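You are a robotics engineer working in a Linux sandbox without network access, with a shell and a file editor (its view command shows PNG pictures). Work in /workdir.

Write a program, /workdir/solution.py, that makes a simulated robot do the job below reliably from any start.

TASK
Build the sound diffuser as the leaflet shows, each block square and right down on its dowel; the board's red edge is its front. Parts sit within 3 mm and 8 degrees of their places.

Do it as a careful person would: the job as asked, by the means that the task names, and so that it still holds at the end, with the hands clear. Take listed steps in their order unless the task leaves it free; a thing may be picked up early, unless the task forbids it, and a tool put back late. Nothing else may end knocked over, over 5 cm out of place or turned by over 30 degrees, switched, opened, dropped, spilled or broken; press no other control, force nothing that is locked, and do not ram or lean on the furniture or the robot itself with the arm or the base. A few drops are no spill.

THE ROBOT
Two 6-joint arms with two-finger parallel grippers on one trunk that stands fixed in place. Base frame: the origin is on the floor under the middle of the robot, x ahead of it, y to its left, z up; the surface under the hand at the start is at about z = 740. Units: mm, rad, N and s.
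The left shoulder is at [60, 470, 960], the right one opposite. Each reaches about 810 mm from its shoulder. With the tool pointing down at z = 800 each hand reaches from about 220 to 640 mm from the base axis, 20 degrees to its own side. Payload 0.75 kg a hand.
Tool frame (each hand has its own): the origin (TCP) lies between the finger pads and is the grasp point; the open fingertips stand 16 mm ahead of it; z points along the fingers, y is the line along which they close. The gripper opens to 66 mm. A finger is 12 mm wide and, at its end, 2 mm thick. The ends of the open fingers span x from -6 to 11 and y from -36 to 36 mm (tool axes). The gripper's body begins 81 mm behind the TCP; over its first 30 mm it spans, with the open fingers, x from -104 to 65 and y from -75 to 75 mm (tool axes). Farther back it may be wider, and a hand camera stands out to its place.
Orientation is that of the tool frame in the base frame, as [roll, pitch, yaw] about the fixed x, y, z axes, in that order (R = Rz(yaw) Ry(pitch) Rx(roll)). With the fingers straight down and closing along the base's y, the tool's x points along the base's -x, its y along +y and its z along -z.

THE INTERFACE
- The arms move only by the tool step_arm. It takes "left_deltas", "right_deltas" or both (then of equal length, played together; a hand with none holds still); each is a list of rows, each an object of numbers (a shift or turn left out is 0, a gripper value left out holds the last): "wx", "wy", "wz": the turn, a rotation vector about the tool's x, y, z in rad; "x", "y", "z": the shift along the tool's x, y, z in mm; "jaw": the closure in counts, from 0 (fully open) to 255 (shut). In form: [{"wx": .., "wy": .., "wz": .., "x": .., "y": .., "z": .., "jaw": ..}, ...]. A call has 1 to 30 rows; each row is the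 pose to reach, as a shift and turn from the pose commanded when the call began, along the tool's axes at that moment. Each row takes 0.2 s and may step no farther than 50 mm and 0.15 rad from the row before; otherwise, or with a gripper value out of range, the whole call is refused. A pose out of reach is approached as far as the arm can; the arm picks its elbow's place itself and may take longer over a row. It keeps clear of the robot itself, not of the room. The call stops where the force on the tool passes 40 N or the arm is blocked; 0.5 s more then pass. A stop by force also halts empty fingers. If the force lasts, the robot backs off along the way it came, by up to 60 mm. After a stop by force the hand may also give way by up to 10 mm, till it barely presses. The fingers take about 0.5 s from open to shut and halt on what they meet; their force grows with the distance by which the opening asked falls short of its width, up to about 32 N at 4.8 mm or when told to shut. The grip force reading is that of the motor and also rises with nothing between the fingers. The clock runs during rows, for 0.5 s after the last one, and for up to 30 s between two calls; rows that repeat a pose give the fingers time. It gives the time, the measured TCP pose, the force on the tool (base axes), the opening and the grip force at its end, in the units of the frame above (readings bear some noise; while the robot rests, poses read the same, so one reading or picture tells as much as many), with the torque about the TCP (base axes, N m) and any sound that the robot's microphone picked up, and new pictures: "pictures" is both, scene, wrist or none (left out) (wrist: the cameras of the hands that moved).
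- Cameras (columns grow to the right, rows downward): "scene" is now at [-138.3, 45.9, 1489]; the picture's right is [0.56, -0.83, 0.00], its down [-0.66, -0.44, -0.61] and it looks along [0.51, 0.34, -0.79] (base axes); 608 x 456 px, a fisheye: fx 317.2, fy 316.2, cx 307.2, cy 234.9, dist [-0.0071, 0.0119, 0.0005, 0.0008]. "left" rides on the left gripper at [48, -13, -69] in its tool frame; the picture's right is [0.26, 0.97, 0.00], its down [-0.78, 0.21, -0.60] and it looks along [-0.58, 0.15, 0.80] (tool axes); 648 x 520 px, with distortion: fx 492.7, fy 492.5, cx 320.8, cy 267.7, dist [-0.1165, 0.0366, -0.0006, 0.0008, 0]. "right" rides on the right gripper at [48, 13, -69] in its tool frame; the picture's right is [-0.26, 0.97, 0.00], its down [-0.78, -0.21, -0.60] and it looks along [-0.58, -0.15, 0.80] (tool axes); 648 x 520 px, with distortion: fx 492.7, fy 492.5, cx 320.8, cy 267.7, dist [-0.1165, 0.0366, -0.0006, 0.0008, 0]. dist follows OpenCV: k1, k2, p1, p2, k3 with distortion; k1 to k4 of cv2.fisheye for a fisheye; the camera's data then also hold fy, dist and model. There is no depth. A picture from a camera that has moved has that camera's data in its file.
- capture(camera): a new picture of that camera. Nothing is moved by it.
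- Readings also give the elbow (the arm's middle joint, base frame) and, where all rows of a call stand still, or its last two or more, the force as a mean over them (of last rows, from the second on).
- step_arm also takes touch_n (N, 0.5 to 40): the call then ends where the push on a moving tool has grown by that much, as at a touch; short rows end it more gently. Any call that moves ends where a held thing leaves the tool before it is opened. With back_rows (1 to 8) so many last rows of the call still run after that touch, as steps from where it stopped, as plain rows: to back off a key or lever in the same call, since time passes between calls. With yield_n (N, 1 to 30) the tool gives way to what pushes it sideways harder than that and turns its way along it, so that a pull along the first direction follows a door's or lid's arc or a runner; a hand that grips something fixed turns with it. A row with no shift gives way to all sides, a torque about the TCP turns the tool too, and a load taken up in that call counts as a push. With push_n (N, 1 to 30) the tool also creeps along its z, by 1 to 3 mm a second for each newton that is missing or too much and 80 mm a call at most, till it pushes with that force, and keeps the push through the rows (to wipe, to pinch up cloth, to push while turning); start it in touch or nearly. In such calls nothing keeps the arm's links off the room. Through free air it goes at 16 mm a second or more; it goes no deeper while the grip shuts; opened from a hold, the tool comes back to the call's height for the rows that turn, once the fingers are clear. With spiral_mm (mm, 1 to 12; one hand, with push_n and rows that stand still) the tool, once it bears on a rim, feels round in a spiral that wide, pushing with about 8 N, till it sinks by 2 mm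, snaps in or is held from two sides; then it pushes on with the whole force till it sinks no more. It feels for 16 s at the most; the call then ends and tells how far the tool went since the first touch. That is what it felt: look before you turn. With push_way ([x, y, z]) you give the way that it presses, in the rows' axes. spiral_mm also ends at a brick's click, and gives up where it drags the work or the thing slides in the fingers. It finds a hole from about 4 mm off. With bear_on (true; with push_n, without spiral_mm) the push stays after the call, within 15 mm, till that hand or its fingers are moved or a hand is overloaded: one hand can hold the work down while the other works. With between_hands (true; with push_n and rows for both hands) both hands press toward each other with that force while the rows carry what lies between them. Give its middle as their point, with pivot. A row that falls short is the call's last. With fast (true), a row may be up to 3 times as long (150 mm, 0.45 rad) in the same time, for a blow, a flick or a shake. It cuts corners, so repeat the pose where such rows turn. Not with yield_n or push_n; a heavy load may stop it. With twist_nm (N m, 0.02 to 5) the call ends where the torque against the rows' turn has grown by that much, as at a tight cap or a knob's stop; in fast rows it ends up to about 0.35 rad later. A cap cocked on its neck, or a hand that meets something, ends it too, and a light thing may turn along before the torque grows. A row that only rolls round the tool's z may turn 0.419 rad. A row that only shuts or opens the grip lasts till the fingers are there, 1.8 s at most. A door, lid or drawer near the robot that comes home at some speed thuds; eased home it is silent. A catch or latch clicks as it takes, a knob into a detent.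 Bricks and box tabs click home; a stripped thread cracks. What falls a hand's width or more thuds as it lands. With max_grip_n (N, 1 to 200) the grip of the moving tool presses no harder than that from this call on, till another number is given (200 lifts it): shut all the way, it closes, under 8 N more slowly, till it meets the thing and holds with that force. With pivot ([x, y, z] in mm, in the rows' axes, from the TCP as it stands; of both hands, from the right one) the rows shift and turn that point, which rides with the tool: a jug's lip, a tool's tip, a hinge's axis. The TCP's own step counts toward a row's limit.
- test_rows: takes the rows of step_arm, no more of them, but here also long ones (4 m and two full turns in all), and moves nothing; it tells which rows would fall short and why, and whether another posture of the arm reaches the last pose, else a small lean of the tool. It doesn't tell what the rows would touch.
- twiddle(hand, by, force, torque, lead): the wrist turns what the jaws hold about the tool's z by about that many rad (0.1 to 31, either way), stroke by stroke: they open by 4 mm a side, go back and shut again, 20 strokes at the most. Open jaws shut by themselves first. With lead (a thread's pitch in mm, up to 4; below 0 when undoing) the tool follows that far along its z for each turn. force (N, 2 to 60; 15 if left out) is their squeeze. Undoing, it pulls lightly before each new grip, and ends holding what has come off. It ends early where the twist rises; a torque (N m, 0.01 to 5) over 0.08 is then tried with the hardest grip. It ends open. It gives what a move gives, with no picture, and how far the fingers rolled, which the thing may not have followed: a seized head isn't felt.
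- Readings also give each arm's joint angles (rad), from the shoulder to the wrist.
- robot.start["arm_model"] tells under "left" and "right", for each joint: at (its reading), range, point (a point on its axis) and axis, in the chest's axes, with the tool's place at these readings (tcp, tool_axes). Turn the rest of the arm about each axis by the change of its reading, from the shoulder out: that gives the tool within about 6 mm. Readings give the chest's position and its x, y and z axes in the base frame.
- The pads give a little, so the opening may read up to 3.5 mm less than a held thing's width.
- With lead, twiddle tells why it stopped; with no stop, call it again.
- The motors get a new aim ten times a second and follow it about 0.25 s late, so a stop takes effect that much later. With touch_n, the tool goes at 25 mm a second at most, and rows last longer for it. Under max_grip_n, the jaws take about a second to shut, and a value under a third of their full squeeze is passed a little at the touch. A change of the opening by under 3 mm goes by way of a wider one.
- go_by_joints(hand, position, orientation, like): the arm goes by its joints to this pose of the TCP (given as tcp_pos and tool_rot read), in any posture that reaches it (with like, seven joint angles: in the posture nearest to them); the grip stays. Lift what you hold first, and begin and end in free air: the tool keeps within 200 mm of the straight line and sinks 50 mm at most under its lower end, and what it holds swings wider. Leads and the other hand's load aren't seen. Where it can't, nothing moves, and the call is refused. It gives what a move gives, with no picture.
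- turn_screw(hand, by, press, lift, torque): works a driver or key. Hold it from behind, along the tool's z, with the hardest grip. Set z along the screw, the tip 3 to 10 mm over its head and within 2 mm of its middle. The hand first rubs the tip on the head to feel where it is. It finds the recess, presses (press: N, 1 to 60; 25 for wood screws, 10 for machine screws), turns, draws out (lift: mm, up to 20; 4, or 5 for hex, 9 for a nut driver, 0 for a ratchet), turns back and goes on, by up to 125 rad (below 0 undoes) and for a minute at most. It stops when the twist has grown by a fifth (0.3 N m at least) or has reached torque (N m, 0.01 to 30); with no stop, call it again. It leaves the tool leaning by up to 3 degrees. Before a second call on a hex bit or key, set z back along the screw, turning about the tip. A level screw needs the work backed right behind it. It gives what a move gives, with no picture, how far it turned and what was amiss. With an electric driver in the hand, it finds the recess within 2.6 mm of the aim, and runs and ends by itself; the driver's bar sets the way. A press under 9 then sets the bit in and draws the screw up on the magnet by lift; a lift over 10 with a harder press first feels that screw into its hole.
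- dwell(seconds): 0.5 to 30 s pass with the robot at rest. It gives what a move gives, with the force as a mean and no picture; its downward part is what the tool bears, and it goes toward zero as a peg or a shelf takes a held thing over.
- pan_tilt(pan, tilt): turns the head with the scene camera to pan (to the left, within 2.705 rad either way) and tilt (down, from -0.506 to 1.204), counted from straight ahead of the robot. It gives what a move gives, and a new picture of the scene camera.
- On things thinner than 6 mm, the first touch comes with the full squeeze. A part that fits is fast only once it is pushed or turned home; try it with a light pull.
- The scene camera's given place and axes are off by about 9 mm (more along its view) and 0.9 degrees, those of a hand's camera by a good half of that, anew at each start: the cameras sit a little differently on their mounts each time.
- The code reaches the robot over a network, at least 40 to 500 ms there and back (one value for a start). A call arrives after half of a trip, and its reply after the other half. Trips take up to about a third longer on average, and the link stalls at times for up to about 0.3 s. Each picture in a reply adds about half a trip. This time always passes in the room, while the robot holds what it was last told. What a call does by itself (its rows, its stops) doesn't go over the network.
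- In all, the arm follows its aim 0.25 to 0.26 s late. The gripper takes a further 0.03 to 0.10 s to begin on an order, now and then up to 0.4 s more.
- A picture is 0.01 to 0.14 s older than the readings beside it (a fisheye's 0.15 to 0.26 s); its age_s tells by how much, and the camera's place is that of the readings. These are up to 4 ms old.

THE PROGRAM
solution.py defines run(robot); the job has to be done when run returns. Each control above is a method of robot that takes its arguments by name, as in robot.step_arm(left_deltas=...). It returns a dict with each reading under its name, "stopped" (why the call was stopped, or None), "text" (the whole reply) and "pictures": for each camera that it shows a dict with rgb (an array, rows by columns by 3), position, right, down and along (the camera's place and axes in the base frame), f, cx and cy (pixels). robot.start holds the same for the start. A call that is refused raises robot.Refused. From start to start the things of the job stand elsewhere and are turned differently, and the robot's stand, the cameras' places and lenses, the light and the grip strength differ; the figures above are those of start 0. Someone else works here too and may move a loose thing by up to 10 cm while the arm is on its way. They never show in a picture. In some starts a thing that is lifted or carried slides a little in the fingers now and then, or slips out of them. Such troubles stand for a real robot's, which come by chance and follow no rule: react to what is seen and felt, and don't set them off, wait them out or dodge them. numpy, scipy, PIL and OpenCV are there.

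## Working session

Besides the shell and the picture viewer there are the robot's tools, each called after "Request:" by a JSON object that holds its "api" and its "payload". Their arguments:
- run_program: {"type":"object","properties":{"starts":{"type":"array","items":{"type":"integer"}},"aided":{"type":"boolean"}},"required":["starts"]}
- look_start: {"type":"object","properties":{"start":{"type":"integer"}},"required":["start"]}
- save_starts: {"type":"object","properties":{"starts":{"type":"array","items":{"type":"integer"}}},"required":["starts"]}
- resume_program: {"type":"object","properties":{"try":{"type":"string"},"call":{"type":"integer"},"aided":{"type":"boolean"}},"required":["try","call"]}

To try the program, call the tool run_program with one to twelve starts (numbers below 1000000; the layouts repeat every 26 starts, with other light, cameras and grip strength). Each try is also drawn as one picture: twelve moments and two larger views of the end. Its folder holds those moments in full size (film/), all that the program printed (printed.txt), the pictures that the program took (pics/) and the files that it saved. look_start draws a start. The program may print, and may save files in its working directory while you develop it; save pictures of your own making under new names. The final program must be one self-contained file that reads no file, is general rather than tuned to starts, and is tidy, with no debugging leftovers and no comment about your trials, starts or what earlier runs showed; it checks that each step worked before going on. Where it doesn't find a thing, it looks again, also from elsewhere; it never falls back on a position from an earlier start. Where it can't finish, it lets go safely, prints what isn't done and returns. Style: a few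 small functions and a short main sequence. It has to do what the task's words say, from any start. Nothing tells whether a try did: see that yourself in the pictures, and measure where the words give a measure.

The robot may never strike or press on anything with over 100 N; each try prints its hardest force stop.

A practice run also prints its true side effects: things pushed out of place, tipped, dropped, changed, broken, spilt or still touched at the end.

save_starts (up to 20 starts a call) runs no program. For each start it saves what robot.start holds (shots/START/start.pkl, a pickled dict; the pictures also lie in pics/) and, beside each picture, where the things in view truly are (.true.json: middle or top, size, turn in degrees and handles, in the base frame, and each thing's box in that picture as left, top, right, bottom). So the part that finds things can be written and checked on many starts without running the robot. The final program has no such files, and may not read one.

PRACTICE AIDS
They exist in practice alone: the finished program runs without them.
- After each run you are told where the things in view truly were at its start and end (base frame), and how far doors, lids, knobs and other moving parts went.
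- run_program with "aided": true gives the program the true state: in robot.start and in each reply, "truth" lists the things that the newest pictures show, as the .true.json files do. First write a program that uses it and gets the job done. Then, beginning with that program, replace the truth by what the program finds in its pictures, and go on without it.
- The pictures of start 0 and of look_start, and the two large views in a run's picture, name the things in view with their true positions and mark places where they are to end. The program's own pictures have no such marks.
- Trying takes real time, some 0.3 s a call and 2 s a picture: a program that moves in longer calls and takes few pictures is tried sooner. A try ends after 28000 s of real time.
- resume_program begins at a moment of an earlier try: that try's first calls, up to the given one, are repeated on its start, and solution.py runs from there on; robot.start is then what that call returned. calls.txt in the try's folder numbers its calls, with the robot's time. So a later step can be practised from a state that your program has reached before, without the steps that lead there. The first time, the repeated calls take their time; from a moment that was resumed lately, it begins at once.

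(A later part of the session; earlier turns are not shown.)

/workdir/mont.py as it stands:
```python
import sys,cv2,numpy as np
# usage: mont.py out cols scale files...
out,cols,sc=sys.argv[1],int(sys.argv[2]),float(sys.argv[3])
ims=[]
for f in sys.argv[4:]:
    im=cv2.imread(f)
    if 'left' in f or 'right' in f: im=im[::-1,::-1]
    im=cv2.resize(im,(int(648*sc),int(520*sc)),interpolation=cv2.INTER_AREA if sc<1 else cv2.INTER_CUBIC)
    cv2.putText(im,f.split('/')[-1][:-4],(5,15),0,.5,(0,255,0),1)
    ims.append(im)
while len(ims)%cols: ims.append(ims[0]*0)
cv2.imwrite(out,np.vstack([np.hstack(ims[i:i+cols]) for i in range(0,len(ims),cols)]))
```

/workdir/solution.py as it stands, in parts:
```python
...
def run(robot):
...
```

View /workdir/v/a.png

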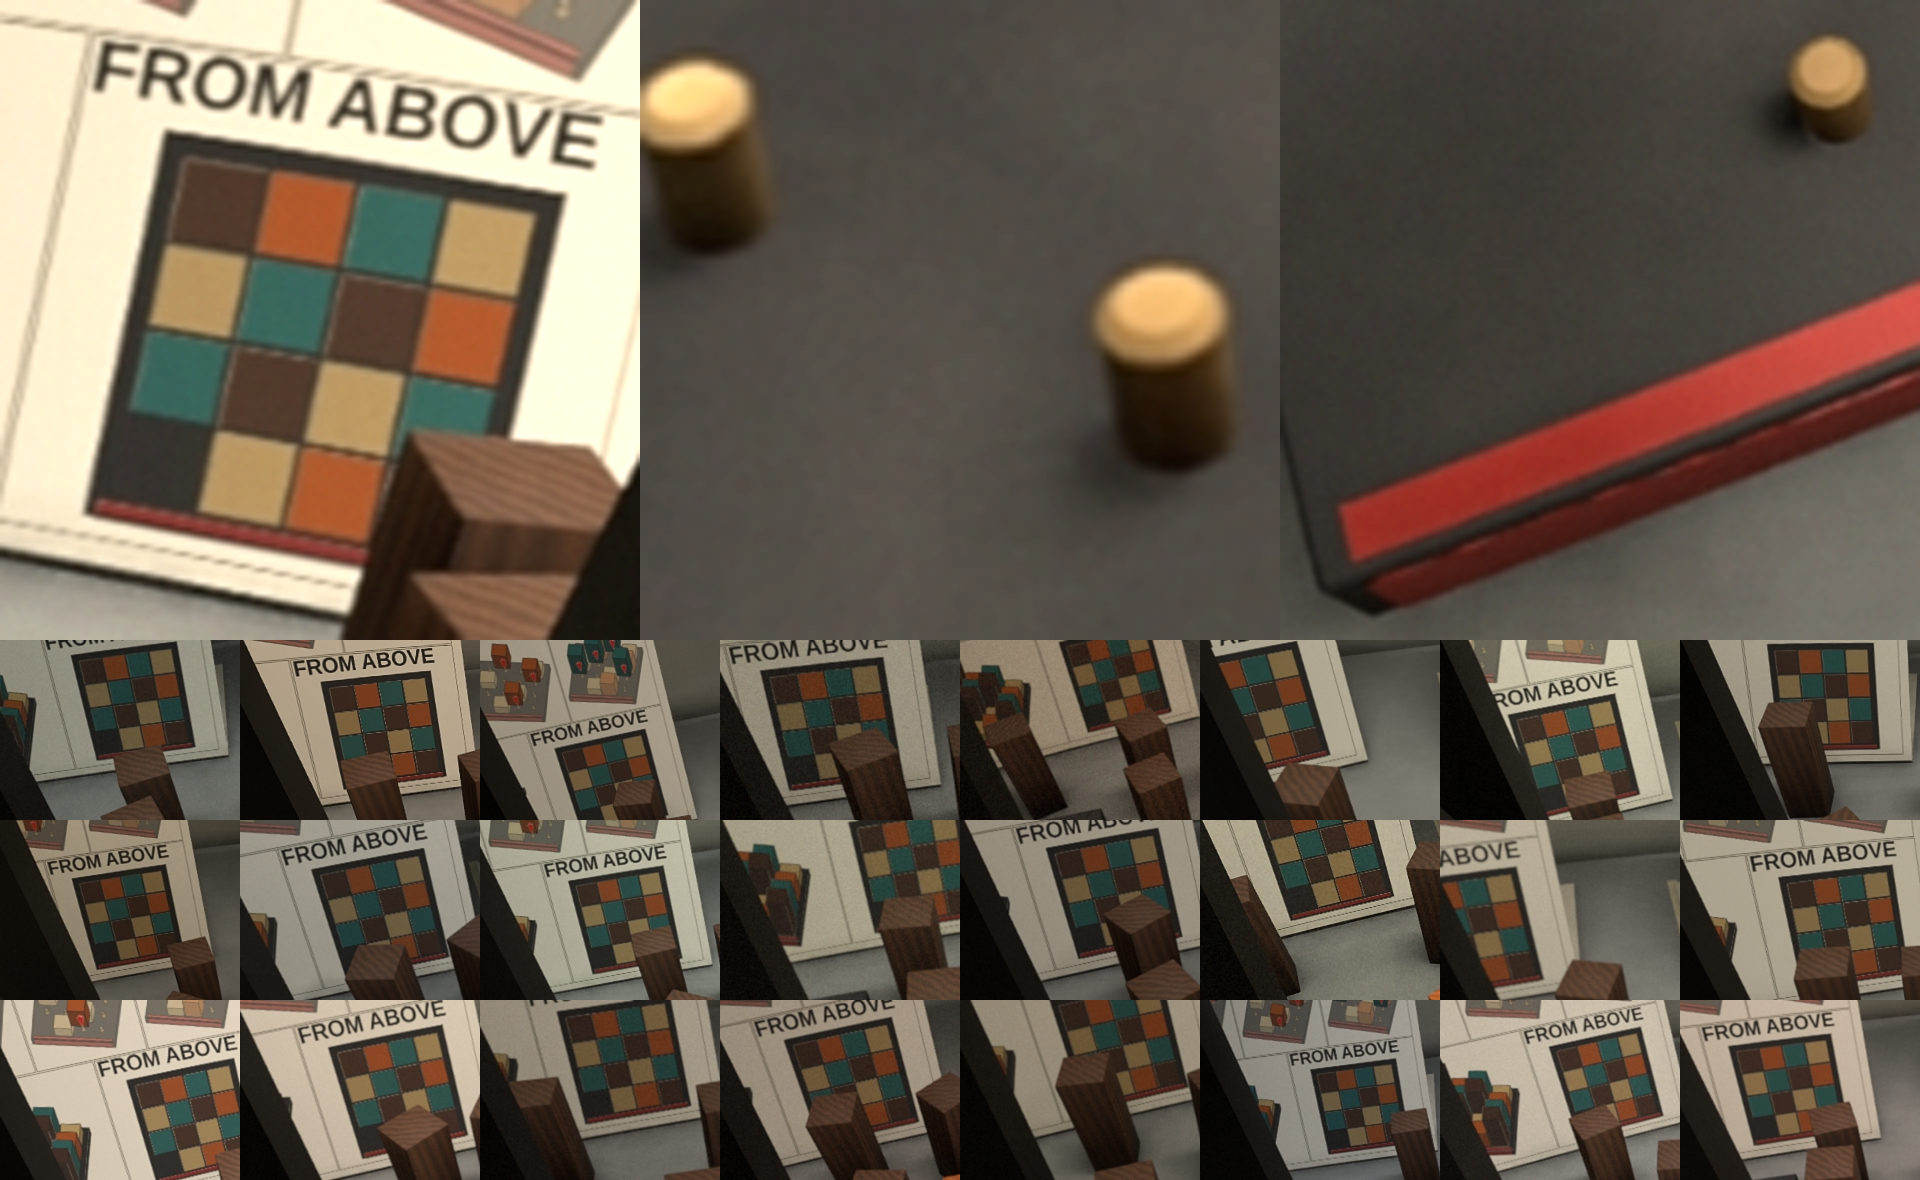

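```bash
cd /workdir
cat > kin.py <<'E'
import numpy as np
from scipy.spatial.transform import Rotation as Ro
SIGN={'left':-1,'right':1}
def rz(a): c,s=np.cos(a),np.sin(a); return np.array([[c,-s,0],[s,c,0],[0,0,1]])
def ry(a): c,s=np.cos(a),np.sin(a); return np.array([[c,0,s],[0,1,0],[-s,0,c]])
def rx(a): c,s=np.cos(a),np.sin(a); return np.array([[1,0,0],[0,c,-s],[0,s,c]])
def fk(h,q):
    s=SIGN[h]; R=rz(s*q[0])@ry(q[1]); p=np.array([60,-s*470,960.])+R@[60,0,300]
    R=R@ry(q[2]); p=p+R@[0,0,300]; R=R@rz(s*q[3])@ry(q[4])@rz(s*q[5])
    return p+200*R[:,2],R
def ik(h,p,R):
    s=SIGN[h]; w=np.array(p)-200*R[:,2]-[60,-s*470,960]
    a=np.arctan2(w[1],w[0]); d=np.linalg.norm(w); L=np.hypot(60,300); o=np.arctan2(60,300)
    c=(d*d-L*L-9e4)/(2*L*300)
    if c>0.997: return None
    e=np.arccos(c); q1=np.arctan2(np.hypot(w[0],w[1]),w[2])-np.arctan2(300*np.sin(e),L+300*c)-o; q2=e+o
    M=(rz(a)@ry(q1+q2)).T@R
    q=np.array([s*a,q1,q2,s*np.arctan2(M[1,2],M[0,2]),np.arccos(M[2,2]),s*np.arctan2(M[2,1],-M[2,0])])
    lo=np.array([-3.05,-1.81,.03,-3.05,-1.83,-3.05]);hi=np.array([3.05,1.22,3.1,3.05,2.19,3.05])
    return q if np.all(q>lo+.03) and np.all(q<hi-.03) else None
def tool(yaw,tilt):
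    return rz(np.radians(yaw))@ry(np.pi-np.radians(tilt))
def joints(r,h): return np.delete(np.array(r[h+'_joint angles']),2)
def pose(r,h): return np.array(r[h+'_tcp_pos']),Ro.from_euler('xyz',r[h+'_tool_rot']).as_matrix()
E
cat > reach.py <<'E'
from kin import *
import pickle,json
st,log=pickle.load(open('runs/003_start0/log.pkl','rb'))
for l in log[:12:3]:
  for h in ('left','right'):
    r=l['r'];p,R=fk(h,joints(r,h));p2,R2=pose(r,h)
    q=ik(h,p2,R2)
    print(np.round(p-p2,1),np.round(Ro.from_matrix(R@R2.T).magnitude(),3),None if q is None else np.round(q-joints(r,h),3))
for h in ('left','right'):
    c=st['pictures'][h];p,R=pose(st,h);print(R.T@(c['position']-p),R.T@c['right'],R.T@c['down'],R.T@c['along'])
PLAN=['BOTC','CTBO','TBCT','-COB'];H=dict(C=25,O=50,T=75,B=100)
def mint(h,p,yaw,sg,lift=40):
    best=99
    for k in range(4):
        for t in range(0,80,2):
            if all(ik(h,np.array(p)+[0,0,dz],tool(yaw+90*k,sg*t)) is not None for dz in (0,lift)): best=min(best,t);break
    return best
for s in range(26):
    if s==23: continue
    T={}
    for c in ['scene','left','right']:
        for t in json.load(open(f'shots/{s}/pics/000_{c}.true.json'))['things']: T[(t['name'],tuple(t['centre']))]=t
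    b=[t for t in T.values() if 'board' in t['name']][0]
    cells={k:[] for k in 'COTB'};bl={k:[] for k in 'COTB'}
    for i,row in enumerate(PLAN):
        for j,k in enumerate(row):
            if k=='-':continue
            p=np.array([*b['centre'][:2],752+H[k]-4])+rz(np.radians(b['yaw']))@[(j-1.5)*40,(1.5-i)*40,0]
            cells[k].append(mint('left',p,b['yaw'],1))
    for t in T.values():
        if t is b: continue
        k={25:'C',50:'O',75:'T',100:'B'}[t['size'][2]];p=[*t['centre'][:2],740+H[k]-4]
        l=mint('left',p,t['yaw'],1)
        bl[k].append(str(l)+('' if l<16 else '/%d'%mint('right',p,t['yaw'],1)))
    print(s,' | '.join(k+' '+','.join(map(str,sorted(cells[k])))+' <- '+' '.join(bl[k]) for k in 'COTB'))
E
python3 reach.py
```

```text
[ 0.1 -0.6 -0.5] 0.003 [-0.001 -0.003  0.002 -0.001 -0.001  0.002]
[-0.1  0.2 -0.2] 0.004 [-0.001 -0.002  0.001  0.001 -0.002  0.003]
[-0.3 -0.7 -0.1] 0.004 None
[ 0.2  0.5 -0.2] 0.002 [-0.    -0.002  0.002 -0.001 -0.001  0.002]
[-0.1 -0.  -0.4] 0.001 [ 0.     0.002 -0.005 -0.001  0.002  0.001]
[0.  0.6 0.2] 0.002 [-0.    -0.001  0.001 -0.001  0.     0.001]
[ 0.6 -0.1 -0.7] 0.001 [ 0.001 -0.003  0.001 -0.001  0.002  0.002]
[-0.4  0.3 -0.3] 0.003 [-0.001 -0.001  0.    -0.001 -0.001  0.001]
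[ 46.50431564 -13.18246195 -69.75429252] [2.55993482e-01 9.66632572e-01 8.65388704e-04] [-0.77512886  0.20582293 -0.59743463] [-0.57769923  0.15218321  0.80190038]
[ 47.76381027  11.94407186 -69.0977393 ] [-0.25602466  0.96675809  0.00096783] [-0.77571051 -0.20487655 -0.59690795] [-0.57686156 -0.15351972  0.80235278]
0 C 0,0,0,38 <- 0 0 12 0 | O 0,12,20 <- 18/2 44/0 18/99 | T 0,2,10,22 <- 0 0 0 0 | B 0,0,8,12 <- 34/26 24/99 99/46 99/20
1 C 0,0,0,26 <- 0 0 0 0 | O 0,10,12 <- 38/0 99/6 0 | T 0,0,2,16 <- 0 10 0 0 | B 0,0,6,8 <- 40/22 10 99/99 99/30
2 C 0,0,0,0 <- 0 0 0 0 | O 0,2,6 <- 28/0 99/4 14 | T 0,0,0,10 <- 0 0 0 0 | B 0,0,0,20 <- 14 0 99/99 99/34
3 C 0,0,0,20 <- 0 0 8 0 | O 0,2,6 <- 32/30 32/0 0 | T 0,0,0,10 <- 0 0 0 0 | B 0,0,0,0 <- 12 20/99 56/42 99/28
4 C 0,0,0,24 <- 0 0 42/0 0 | O 0,4,10 <- 14 99/0 2 | T 0,0,0,12 <- 0 0 0 0 | B 0,0,0,4 <- 34/28 44/99 99/50 99/42
5 C 0,0,0,0 <- 0 0 0 0 | O 0,0,0 <- 2 32/16 0 | T 0,0,0,0 <- 0 0 0 0 | B 0,0,0,0 <- 10 0 24/44 99/16
6 C 0,0,0,6 <- 0 0 2 0 | O 0,0,0 <- 24/0 99/0 0 | T 0,0,0,4 <- 0 0 0 0 | B 0,0,0,0 <- 16/16 0 99/48 99/28
7 C 0,0,0,28 <- 0 0 28/0 0 | O 0,8,14 <- 50/0 99/4 4 | T 0,0,4,16 <- 0 16/4 0 0 | B 0,0,4,6 <- 26/18 2 99/99 99/36
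8 C 0,0,0,28 <- 0 0 20/0 0 | O 0,8,14 <- 6 36/0 4 | T 0,0,4,16 <- 0 0 0 0 | B 0,0,4,6 <- 26/22 22/99 99/42 99/32
9 C 0,0,0,20 <- 0 0 18/0 0 | O 0,0,6 <- 34/0 99/0 0 | T 0,0,0,8 <- 0 10 0 0 | B 0,0,0,0 <- 30/20 6 52/36 99/16
10 C 0,0,0,30 <- 0 0 22/0 0 | O 0,6,16 <- 99/0 99/2 0 | T 0,0,4,16 <- 0 10 0 0 | B 0,0,2,8 <- 26/16 4 99/99 99/28
11 C 0,0,0,36 <- 0 0 34/0 0 | O 0,16,20 <- 28/0 99/0 24/99 | T 0,4,8,24 <- 0 0 0 0 | B 0,0,12,14 <- 38/22 8 99/99 99/24
12 C 0,0,0,42 <- 0 0 4 0 | O 0,14,22 <- 54/0 99/4 0 | T 0,2,10,22 <- 0 18/0 0 0 | B 0,2,8,14 <- 32/20 0 99/44 99/22
13 C 0,0,0,28 <- 0 0 14 0 | O 0,8,14 <- 36/0 99/4 14 | T 0,0,4,16 <- 0 0 0 0 | B 0,0,4,6 <- 18/12 4 99/99 99/36
14 C 0,0,0,8 <- 0 0 0 0 | O 0,0,0 <- 14 26/0 0 | T 0,0,0,4 <- 0 0 0 0 | B 0,0,0,0 <- 6 0 36/40 99/8
15 C 0,0,0,6 <- 0 0 0 0 | O 0,0,0 <- 20/0 99/0 0 | T 0,0,0,0 <- 0 0 0 0 | B 0,0,0,0 <- 26/8 0 99/99 99/22
16 C 0,0,0,8 <- 0 0 0 0 | O 0,0,0 <- 14 99/0 0 | T 0,0,0,0 <- 0 0 0 0 | B 0,0,0,0 <- 22/4 0 99/32 99/12
17 C 0,0,0,32 <- 0 0 14 0 | O 0,4,14 <- 28/0 99/0 0 | T 0,0,4,16 <- 0 0 0 0 | B 0,0,0,6 <- 26/8 0 46/32 99/26
18 C 0,0,0,22 <- 0 0 12 0 | O 0,6,8 <- 99/0 12 6 | T 0,0,0,14 <- 0 0 0 0 | B 0,0,4,4 <- 36/18 4 42/99 99/34
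19 C 0,0,0,18 <- 0 0 24/0 0 | O 0,0,4 <- 34/0 99/18 0 | T 0,0,0,8 <- 0 8 0 4 | B 0,0,0,0 <- 30/24 16/99 99/99 99/30
20 C 0,0,0,28 <- 0 0 14 0 | O 0,8,14 <- 36/0 99/0 22/99 | T 0,0,4,16 <- 0 6 0 0 | B 0,0,4,6 <- 34/20 0 99/99 99/20
21 C 0,0,0,38 <- 0 0 16/0 0 | O 0,12,20 <- 18/0 99/0 6 | T 0,0,8,20 <- 0 0 0 0 | B 0,0,6,12 <- 38/22 12 99/99 99/32
22 C 0,0,0,24 <- 0 0 20/0 0 | O 0,4,10 <- 2 99/0 0 | T 0,0,0,14 <- 0 0 0 0 | B 0,0,0,4 <- 20/20 0 99/48 99/18
24 C 0,0,0,38 <- 0 0 0 0 | O 0,16,20 <- 16/16 99/0 0 | T 0,6,10,24 <- 0 0 0 0 | B 0,0,12,14 <- 36/40 2 99/99 99/22
25 C 0,0,0,0 <- 0 0 2 0 | O 0,0,0 <- 36/0 99/6 0 | T 0,0,0,0 <- 0 12 0 8 | B 0,0,0,0 <- 34/26 0 99/46 99/12
```

```bash
cd /workdir; cat > base.py <<'E'
import sys; sys.path.insert(0,'/workdir')
from kin import *
import pickle,time
class Rob:
    def __init__(s,robot):
        s.robot=robot; s.st=s.r=robot.start; s.log=[]; s.cmd={h:pose(s.st,h) for h in SIGN}
    def move(s,h,p,R,pic=None,jaw=None,step=30,hold=2,tag='',**kw):
        p=np.array(p,float)
        p0,R0=s.cmd[h]; d=R0.T@(p-p0); w=Ro.from_matrix(R0.T@R).as_rotvec()
        n=int(max(1,np.ceil(np.linalg.norm(d)/step),np.ceil(np.linalg.norm(w)/.14)))
        rows=[dict(zip(('x','y','z','wx','wy','wz'),map(float,np.r_[d,w]*min(1,(i+1)/n)))) for i in range(min(30,n+hold))]
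        if jaw is not None:
            for r in rows: r['jaw']=jaw
        if pic: kw['pictures']=pic
        return s.done(h,p,R,s.robot.step_arm(**{h+'_deltas':rows},**kw),tag)
    def done(s,h,p,R,r,tag):
        s.cmd[h]=(p,R); s.r=r
        e=Ro.from_matrix(pose(r,h)[1]@R.T).as_rotvec()
        print(len(s.log),tag,h,np.round(p),'err',np.round(np.array(r[h+'_tcp_pos'])-p,1),np.round(np.degrees(e),1),r.get(h+'_mean force',r[h+'_ft_force']),r[h+'_width'],r[h+'_finger_force'],r['stopped'],r['time'],[l for l in r['text'].split('\n') if l.split(':')[0] not in r])
        s.log.append(dict(hand=h,cmd=s.cmd[h],r=r,tag=tag))
        return r
    def jmove(s,h,p,R,pic=None,tag=''):
        p=np.array(p,float)
        p0,R0=s.cmd[h]; q0=ik(h,p0,R0); q1=ik(h,p,R)
        for n in range(1,31):
            P=[fk(h,q0+(q1-q0)*i/n) for i in range(n+1)]
            if all(np.linalg.norm(a[0]-b[0])<40 and Ro.from_matrix(a[1].T@b[1]).magnitude()<.145 for a,b in zip(P,P[1:])): break
        P=(P[1:]+[P[-1]]*2)[:30]
        rows=[dict(zip(('x','y','z','wx','wy','wz'),map(float,np.r_[R0.T@(a-p0),Ro.from_matrix(R0.T@b).as_rotvec()]))) for a,b in P]
        return s.done(h,p,R,s.robot.step_arm(**{h+'_deltas':rows},**({'pictures':pic} if pic else {})),tag)
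    def cap(s,c,tag=''):
        r=s.robot.capture(camera=c); s.log.append(dict(hand=c,cmd=s.cmd.get(c),r={**s.r,**r},tag=tag)); return r
    def save(s): pickle.dump((s.st,s.log),open('log.pkl','wb'))
E
cat > solution.py <<'E'
import sys; sys.path.insert(0,'/workdir')
from base import *
def run(robot):
    b=Rob(robot); st=robot.start
    b.jmove('right',[300,-250,1020],tool(0,0))
    c=np.array([t for t in st['truth'] if 'board' in t['name']][0]['centre'])
    rng=np.random.default_rng(0)
    for h,N in (('left',45),('right',20)):
        n=0
        while n<N:
            yaw=rng.uniform(-150,60) if h=='left' else rng.uniform(0,120)
            R=tool(yaw,rng.uniform(-25,30))@rx(rng.uniform(-.1,.1))
            al=R@np.array([-.58-rng.uniform(0,.25),-SIGN[h]*.15,.8])
            al=R@np.array([-.58+rng.uniform(-.1,.3),-SIGN[h]*.15,.8])
            p=c-al*rng.uniform(130,260 if h=='left' else 330)
            q=ik(h,p,R)
            if p[2]<895 or q is None or q[2]<.35 or q[4]<.4: continue
            q0=ik(h,*b.cmd[h])
            if min(fk(h,q0+(q-q0)*t)[0][2] for t in np.linspace(0,1,10))<890: continue
            b.jmove(h,p,R,'wrist','cal'); n+=1
        b.jmove(h,[300,-SIGN[h]*250,1020],tool(0,0))
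    # pictures of the left hand
    Rr=tool(90,45)
    b.jmove('right',[330,-120,1040],Rr)
    for yaw in (0,-90,-180):
        b.jmove('left',[350,130,960],tool(yaw,0)); b.cap('right','side')
    b.move('left',*b.cmd['left'],jaw=110,hold=4,pic='wrist')
    b.jmove('left',[350,130,960],tool(-90,0)); b.cap('right','side')
    b.jmove('left',[350,50,1040],tool(-90,85)); b.cap('right','side')
    b.save()
E
```

```text
(no output)
```

Request:
{"api": "run_program", "payload": {"starts": [8,7,13], "aided": true}}

```text
start 8: the program ran to its end; ended at 213 s after 80 calls; force stops 0; side effects: none; picture: runs/004_start8/film.png
truly, at the start (base frame, mm): dowelled board middle [530.0, 130.0, 755.0], turned -90.0 degrees; short cream block middle [387.0, 257.0, 752.0], turned 90.0 degrees; short cream block middle [373.0, -28.0, 752.0], turned -101.0 degrees; short cream block middle [394.0, -93.0, 752.0], turned -80.0 degrees; short cream block middle [363.0, 336.0, 752.0], turned -126.0 degrees; teal block middle [347.0, 167.0, 777.0], turned -74.0 degrees; teal block middle [366.0, 49.0, 777.0], turned -97.0 degrees; orange block middle [443.0, -15.0, 765.0], turned -77.0 degrees; teal block middle [472.0, 289.0, 777.0], turned -96.0 degrees; teal block middle [573.0, 273.0, 777.0], turned -106.0 degrees; tall brown block middle [540.0, -10.0, 790.0], turned 145.0 degrees; orange block middle [458.0, -113.0, 765.0], turned -68.0 degrees; orange block middle [653.0, 344.0, 765.0], turned -79.0 degrees; tall brown block middle [666.0, 211.0, 790.0], turned 92.0 degrees; tall brown block middle [613.0, -25.0, 790.0], turned -82.0 degrees; tall brown block middle [638.0, -129.0, 790.0], turned -107.0 degrees
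truly, at the end (base frame, mm): dowelled board middle [530.0, 130.0, 755.0], turned -90.0 degrees; short cream block middle [387.0, 257.0, 752.0], turned 90.0 degrees; short cream block middle [373.0, -28.0, 752.0], turned -101.0 degrees; short cream block middle [394.0, -93.0, 752.0], turned -80.0 degrees; short cream block middle [363.0, 336.0, 752.0], turned -126.0 degrees; teal block middle [347.0, 167.0, 777.0], turned -74.0 degrees; teal block middle [366.0, 49.0, 777.0], turned -97.0 degrees; orange block middle [443.0, -15.0, 765.0], turned -77.0 degrees; teal block middle [472.0, 289.0, 777.0], turned -96.0 degrees; teal block middle [573.0, 273.0, 777.0], turned -106.0 degrees; tall brown block middle [540.0, -10.0, 790.0], turned 145.0 degrees; orange block middle [458.0, -113.0, 765.0], turned -68.0 degrees; orange block middle [653.0, 344.0, 765.0], turned -79.0 degrees; tall brown block middle [666.0, 211.0, 790.0], turned 92.0 degrees; tall brown block middle [613.0, -25.0, 790.0], turned -82.0 degrees; tall brown block middle [638.0, -129.0, 790.0], turned -107.0 degrees
5  2.2] [ 0.3  0.2 -0.1] [-6.16, -5.37, -0.56] 66.0 0.1 None 155.9 []
53 cal right [ 441.  -93. 1000.] err [  1.3  -1.3 -18.2] [-0.7  1.7  0.2] [5.54, 4.56, -0.3] 66.0 0.0 None 157.7 []
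54 cal right [477. -78. 990.] err [-3.5  0.3  5.6] [0.7 0.1 0.3] [-6.86, -6.34, -2.46] 66.0 0.1 None 159.2 []
55 cal right [370.  -7. 931.] err [  0.8  -3.1 -15.9] [-1.3  0.9  0.1] [4.83, 6.44, -0.97] 66.0 0.1 None 161.4 []
56 cal right [342.  39. 951.] err [ 0.  -2.9  4.6] [ 0.3 -0.   0.3] [-3.54, -6.79, -1.25] 66.0 0.1 None 163.1 []
57 cal right [377. -56. 977.] err [ -0.5  -0.5 -13.4] [-1.   0.7 -0. ] [4.59, 6.47, 0.35] 66.0 0.1 None 165.1 []
58 cal right [403.  47. 930.] err [ 0.5 -0.2  3.2] [ 0.3 -0.   0. ] [-4.75, -7.94, -1.34] 66.0 0.0 None 167.0 []
59 cal right [403. -79. 902.] err [ -3.6   0.8 -15.4] [-0.9  1.4  0.2] [4.24, 4.22, -1.67] 66.0 0.1 None 169.2 []
60 cal right [367.  33. 953.] err [-0.9 -1.1  2.4] [ 0.5 -0.1  0.2] [-4.71, -8.04, -1.21] 66.0 0.1 None 171.6 []
61 cal right [390. -78. 925.] err [ -2.1   1.2 -12.5] [-1.1  1.2  0.2] [3.9, 4.78, -0.96] 66.0 0.0 None 173.8 []
62 cal right [358.  62. 957.] err [1.5 0.1 2.8] [ 0.5 -0.2  0. ] [-3.72, -7.47, -1.37] 66.0 0.1 None 175.9 []
63 cal right [475. -65. 967.] err [-2.7  2.7 -2.9] [ 0.1  0.3 -0.2] [-2.83, -2.56, -0.91] 66.0 0.0 None 178.5 []
64 cal right [321. 117. 900.] err [ 1.4 -0.8  5.3] [-0.2 -0.1  0.1] [-2.9, -9.92, -0.34] 66.0 0.0 None 182.1 []
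65 cal right [310. -45. 950.] err [ -1.    1.5 -11. ] [-1.3  0.5 -0. ] [2.57, 5.91, -0.07] 66.0 0.1 None 184.4 []
66 cal right [423. -88. 906.] err [-3.1  2.1  6.6] [ 0.7 -0.3  0.1] [0.26, 0.23, 2.17] 66.0 0.2 None 186.4 []
67  right [ 300. -250. 1020.] err [ 2.3  0.8 -4.5] [0.3 0.4 0.2] [4.19, 3.34, 0.44] 66.0 0.0 None 189.7 []
68  right [ 330. -120. 1040.] err [-0.4 -1.   7.7] [ 0.5 -0.3  0.3] [-0.73, -0.37, 1.8] 66.0 0.1 None 193.6 []
69  left [350. 130. 960.] err [-1.5  4.2 -0.5] [ 0.1 -0.1  0.2] [-3.2, 3.37, -0.6] 66.0 0.1 None 195.5 []
71  left [350. 130. 960.] err [0.3 1.  2.5] [-0.1 -0.4  0.6] [-1.57, 2.05, 0.47] 66.0 0.0 None 199.0 []
73  left [350. 130. 960.] err [0.4 0.  1.8] [-0.3 -0.4  0.4] [-0.64, 1.02, 0.96] 66.0 0.0 None 202.5 []
75  left [350. 130. 960.] err [0.3 0.  1.6] [-0.3 -0.4 -0. ] [-0.86, 1.22, 0.39] 37.9 0.1 None 204.6 []
76  left [350. 130. 960.] err [0.2 1.1 1.6] [ 0.1 -0.3 -0.3] [-2.78, 2.86, -0.42] 37.9 0.1 None 208.0 []
78  left [ 350.   50. 1040.] err [ 0.8 -1.2 -9.8] [ 0.7  0.6 -0.7] [4.35, -3.12, -1.83] 37.9 0.0 None 212.3 []

start 7: the program ran to its end; ended at 245 s after 80 calls; force stops 0; side effects: none; picture: runs/004_start7/film.png
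truly, at the start (base frame, mm): dowelled board middle [530.0, 130.0, 755.0], turned -90.0 degrees; short cream block middle [366.0, 256.0, 752.0], turned -106.0 degrees; short cream block middle [377.0, -1.0, 752.0], turned -73.0 degrees; short cream block middle [367.0, -136.0, 752.0], turned -71.0 degrees; short cream block middle [532.0, 338.0, 752.0], turned -93.0 degrees; teal block middle [390.0, 177.0, 777.0], turned 157.0 degrees; teal block middle [469.0, -25.0, 777.0], turned -87.0 degrees; orange block middle [476.0, -93.0, 765.0], turned -89.0 degrees; teal block middle [594.0, 354.0, 777.0], turned -79.0 degrees; teal block middle [495.0, 264.0, 777.0], turned 133.0 degrees; tall brown block middle [530.0, -20.0, 790.0], turned -149.0 degrees; orange block middle [558.0, -121.0, 765.0], turned -118.0 degrees; orange block middle [652.0, 322.0, 765.0], turned -86.0 degrees; tall brown block middle [616.0, 260.0, 790.0], turned -71.0 degrees; tall brown block middle [679.0, 23.0, 790.0], turned -96.0 degrees; tall brown block middle [650.0, -115.0, 790.0], turned -114.0 degrees
truly, at the end (base frame, mm): dowelled board middle [530.0, 130.0, 755.0], turned -90.0 degrees; short cream block middle [366.0, 256.0, 752.0], turned -106.0 degrees; short cream block middle [377.0, -1.0, 752.0], turned -73.0 degrees; short cream block middle [367.0, -136.0, 752.0], turned -71.0 degrees; short cream block middle [532.0, 338.0, 752.0], turned -93.0 degrees; teal block middle [390.0, 177.0, 777.0], turned 157.0 degrees; teal block middle [469.0, -25.0, 777.0], turned -87.0 degrees; orange block middle [476.0, -93.0, 765.0], turned -89.0 degrees; teal block middle [594.0, 354.0, 777.0], turned -79.0 degrees; teal block middle [495.0, 264.0, 777.0], turned 133.0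 degrees; tall brown block middle [530.0, -20.0, 790.0], turned -149.0 degrees; orange block middle [558.0, -121.0, 765.0], turned -118.0 degrees; tall brown block middle [616.0, 260.0, 790.0], turned -71.0 degrees; tall brown block middle [679.0, 23.0, 790.0], turned -96.0 degrees; tall brown block middle [650.0, -115.0, 790.0], turned -114.0 degrees; valve shield middle [360.0, -190.0, 773.0], turned 90.0 degrees
.   4.5] [ 0.2 -0.2  0.1] [-8.86, -7.94, -1.99] 66.0 0.0 None 177.6 []
53 cal right [ 441.  -93. 1000.] err [  2.7   1.  -14. ] [-0.2  0.8  0.2] [8.79, 8.14, 2.31] 66.0 0.0 None 179.7 []
54 cal right [477. -78. 990.] err [-2.4  0.5  3.5] [0.3 0.  0.1] [-8.28, -7.36, -3.64] 66.0 0.2 None 181.7 []
55 cal right [370.  -7. 931.] err [  0.9  -1.3 -14.6] [-1.3  0.6 -0.1] [5.02, 7.51, -0.73] 66.0 0.0 None 184.2 []
56 cal right [342.  39. 951.] err [-0.4 -3.3  3.8] [-0.1 -0.3  0.1] [-4.14, -8.4, -1.79] 66.0 0.0 None 186.4 []
57 cal right [377. -56. 977.] err [ -0.6   2.  -11.4] [-0.7  0.5 -0.1] [5.17, 7.39, 0.83] 66.0 0.2 None 188.8 []
58 cal right [403.  47. 930.] err [ 0.7 -1.5  1.8] [ 0.1 -0.  -0.1] [-4.32, -8.18, -1.22] 66.0 0.1 None 191.2 []
59 cal right [403. -79. 902.] err [-1.2  1.4 -9.4] [-1.   0.7 -0. ] [4.34, 4.9, -0.94] 66.0 0.1 None 193.7 []
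60 cal right [367.  33. 953.] err [ 0.8 -0.1  4.1] [ 0.2 -0.  -0.1] [-5.63, -9.49, -2.17] 66.0 0.1 None 196.5 []
61 cal right [390. -78. 925.] err [ -1.6   0.  -11.2] [-0.7  1.  -0.1] [4.66, 5.44, -0.72] 66.0 0.2 None 199.0 []
62 cal right [358.  62. 957.] err [-0.7 -3.1  5.6] [ 0.3 -0.3  0. ] [-4.7, -9.36, -2.01] 66.0 0.0 None 201.6 []
63 cal right [475. -65. 967.] err [-1.5  0.8  3. ] [ 0.4 -0.  -0.1] [-7.54, -6.3, -2.0] 66.0 0.0 None 204.6 []
64 cal right [321. 117. 900.] err [ 1.1 -2.6  3.4] [-0.3 -0.1  0. ] [-4.07, -11.67, -0.97] 66.0 0.1 None 208.4 []
65 cal right [310. -45. 950.] err [-1.4  1.3 -9. ] [-1.2  0.1 -0.1] [3.13, 6.61, 0.24] 66.0 0.1 None 211.2 []
66 cal right [423. -88. 906.] err [ 0.6  1.6 11.9] [ 0.8 -0.5  0.2] [1.27, 0.69, 2.38] 66.0 0.1 None 213.6 []
67  right [ 300. -250. 1020.] err [ 2.3  1.6 -0.7] [ 0.5 -0.  -0.1] [4.23, 3.48, 1.09] 66.0 0.0 None 217.4 []
68  right [ 330. -120. 1040.] err [-2.3  0.   9.7] [ 0.9 -0.8  0.2] [0.99, 0.69, 2.88] 66.0 0.1 None 221.5 []
69  left [350. 130. 960.] err [0.3 2.8 5.3] [ 0.2 -0.1 -0.1] [-3.34, 3.99, -0.96] 66.0 0.0 None 223.7 []
71  left [350. 130. 960.] err [0.9 0.2 4.3] [-0.2 -0.4  0.3] [-0.62, 0.71, 1.39] 66.0 0.3 None 227.9 []
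73  left [350. 130. 960.] err [0.4 0.4 3.4] [-0.1 -0.3  0.4] [-1.08, 1.66, 0.13] 66.0 0.1 None 232.1 []
75  left [350. 130. 960.] err [0.2 0.2 3.3] [-0.1 -0.3  0.3] [-1.19, 1.74, -0.03] 38.1 0.0 None 234.9 []
76  left [350. 130. 960.] err [0.8 0.1 2.8] [-0.1 -0.5 -0.1] [-1.28, 2.12, -0.46] 38.1 0.1 None 238.7 []
78  left [ 350.   50. 1040.] err [  0.2  -2.5 -10.7] [ 1.1  1.  -0.4] [4.53, -3.41, -2.16] 38.1 0.1 None 243.8 []

start 13: the program ran to its end; ended at 201 s after 80 calls; force stops 0; side effects: none; picture: runs/004_start13/film.png
truly, at the start (base frame, mm): dowelled board middle [530.0, 130.0, 755.0], turned -90.0 degrees; short cream block middle [354.0, 292.0, 752.0], turned -108.0 degrees; short cream block middle [402.0, 17.0, 752.0], turned -99.0 degrees; short cream block middle [383.0, -78.0, 752.0], turned -73.0 degrees; short cream block middle [447.0, 345.0, 752.0], turned -97.0 degrees; teal block middle [448.0, 281.0, 777.0], turned -81.0 degrees; teal block middle [375.0, 174.0, 777.0], turned 171.0 degrees; orange block middle [480.0, -79.0, 765.0], turned -82.0 degrees; teal block middle [592.0, 354.0, 777.0], turned -70.0 degrees; teal block middle [529.0, 296.0, 777.0], turned -76.0 degrees; tall brown block middle [478.0, -10.0, 790.0], turned 88.0 degrees; orange block middle [542.0, -97.0, 765.0], turned -67.0 degrees; orange block middle [691.0, 367.0, 765.0], turned -82.0 degrees; tall brown block middle [633.0, 277.0, 790.0], turned 70.0 degrees; tall brown block middle [661.0, 58.0, 790.0], turned -84.0 degrees; tall brown block middle [649.0, -106.0, 790.0], turned -116.0 degrees
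truly, at the end (base frame, mm): dowelled board middle [530.0, 130.0, 755.0], turned -90.0 degrees; short cream block middle [354.0, 292.0, 752.0], turned -108.0 degrees; short cream block middle [402.0, 17.0, 752.0], turned -99.0 degrees; short cream block middle [383.0, -78.0, 752.0], turned -73.0 degrees; short cream block middle [447.0, 345.0, 752.0], turned -97.0 degrees; teal block middle [448.0, 281.0, 777.0], turned -81.0 degrees; teal block middle [375.0, 174.0, 777.0], turned 171.0 degrees; orange block middle [480.0, -79.0, 765.0], turned -82.0 degrees; teal block middle [592.0, 354.0, 777.0], turned -70.0 degrees; teal block middle [529.0, 296.0, 777.0], turned -76.0 degrees; tall brown block middle [478.0, -10.0, 790.0], turned 88.0 degrees; orange block middle [542.0, -97.0, 765.0], turned -67.0 degrees; orange block middle [691.0, 367.0, 765.0], turned -82.0 degrees; tall brown block middle [633.0, 277.0, 790.0], turned 70.0 degrees; tall brown block middle [661.0, 58.0, 790.0], turned -84.0 degrees; tall brown block middle [649.0, -106.0, 790.0], turned -116.0 degrees
-0.2 -0. ] [-8.52, -7.76, -2.45] 66.1 0.1 None 148.2 []
53 cal right [ 441.  -93. 1000.] err [  1.7  -0.8 -13.8] [-1.   1.5  0. ] [5.31, 4.58, 0.47] 66.1 0.0 None 149.8 []
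54 cal right [477. -78. 990.] err [-1.   0.9  7.5] [ 0.6 -0.2  0.1] [-3.23, -2.76, -0.64] 66.1 0.0 None 151.2 []
55 cal right [370.  -7. 931.] err [  0.5  -2.  -15.1] [-1.4  0.8  0.1] [4.72, 7.55, -0.56] 66.1 0.1 None 153.2 []
56 cal right [342.  39. 951.] err [ 1.1 -2.6  4.3] [ 0.3 -0.2 -0.2] [-3.99, -8.07, -1.8] 66.1 0.1 None 154.8 []
57 cal right [377. -56. 977.] err [  1.5   2.6 -13.1] [-1.   0.4 -0.1] [5.23, 7.56, 0.09] 66.1 0.0 None 156.6 []
58 cal right [403.  47. 930.] err [-0.5 -2.4  3.8] [-0.1  0.  -0.1] [-4.98, -8.53, -1.14] 66.1 0.0 None 158.6 []
59 cal right [403. -79. 902.] err [ -1.4   0.7 -11.9] [-0.9  1.2  0.3] [4.91, 4.77, -1.34] 66.1 0.2 None 160.6 []
60 cal right [367.  33. 953.] err [ 1.3 -0.8  3.9] [ 0.4 -0.2 -0.1] [-6.13, -9.83, -2.37] 66.1 0.0 None 162.8 []
61 cal right [390. -78. 925.] err [ -1.6   0.4 -12. ] [-1.   1.1  0.2] [4.61, 4.79, -0.98] 66.1 0.0 None 164.8 []
62 cal right [358.  62. 957.] err [ 1.1 -1.8  4.1] [ 0.3 -0.1  0.2] [-4.55, -8.97, -2.07] 66.1 0.1 None 166.8 []
63 cal right [475. -65. 967.] err [-1.5  0.  -6.3] [-0.4  0.7 -0.2] [-1.69, -1.47, -1.79] 66.1 0.0 None 169.2 []
64 cal right [321. 117. 900.] err [ 1.4 -1.5  3.8] [-0.2 -0.3 -0. ] [-3.43, -10.61, -0.24] 66.1 0.0 None 172.4 []
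65 cal right [310. -45. 950.] err [ -0.9   1.6 -10.9] [-1.2  0.5  0.1] [3.25, 6.51, 0.13] 66.1 0.0 None 174.7 []
66 cal right [423. -88. 906.] err [-0.2  1.3  7. ] [ 0.4 -0.6  0.2] [0.78, 0.45, 2.54] 66.1 0.1 None 176.5 []
67  right [ 300. -250. 1020.] err [ 2.8  1.5 -3.8] [ 0.1  0.4 -0.2] [4.79, 3.49, 1.06] 66.1 0.0 None 179.7 []
68  right [ 330. -120. 1040.] err [-1.8 -0.7  7.2] [ 0.4 -0.5  0.2] [0.06, 0.21, 2.35] 66.1 0.1 None 183.5 []
69  left [350. 130. 960.] err [-0.6  4.2  1.5] [ 0.5 -0.1 -0.1] [-3.19, 4.05, -0.47] 66.1 0.1 None 185.2 []
71  left [350. 130. 960.] err [0.3 1.9 1.4] [ 0.1 -0.3  0.3] [-3.67, 4.45, -1.25] 66.1 0.0 None 188.5 []
73  left [350. 130. 960.] err [0.4 1.6 1.3] [ 0.2 -0.3  0.3] [-2.51, 2.74, -0.48] 66.1 0.0 None 191.8 []
75  left [350. 130. 960.] err [0.4 1.4 1.3] [ 0.2 -0.3  0.1] [-2.61, 3.21, -0.49] 38.0 0.1 None 193.6 []
76  left [350. 130. 960.] err [0.9 1.4 0.9] [ 0.2 -0.5 -0.3] [0.58, 0.1, 1.17] 38.0 0.0 None 196.8 []
78  left [ 350.   50. 1040.] err [  1.   -1.2 -11.6] [ 1.   0.8 -0.3] [4.73, -3.21, -2.41] 38.0 0.1 None 200.9 []
```

```bash
cd /workdir; python3 -c "
import pickle,cv2,numpy as np
st,log=pickle.load(open('runs/004_start7/log.pkl','rb'))
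ims=[l['r']['pictures'][l['hand']]['rgb'][::-1,::-1,::-1] for l in log[68:] if l['r'].get('pictures')]
print(len(ims)); print(log[70]['r']['text'][:300])
ims=[((i/255.)**.5*255).astype(np.uint8) for i in ims]
cv2.imwrite('v/a.png',np.vstack([np.hstack(ims[:3]),np.hstack(ims[3:6])]))
"
```

```text
6
taken
```

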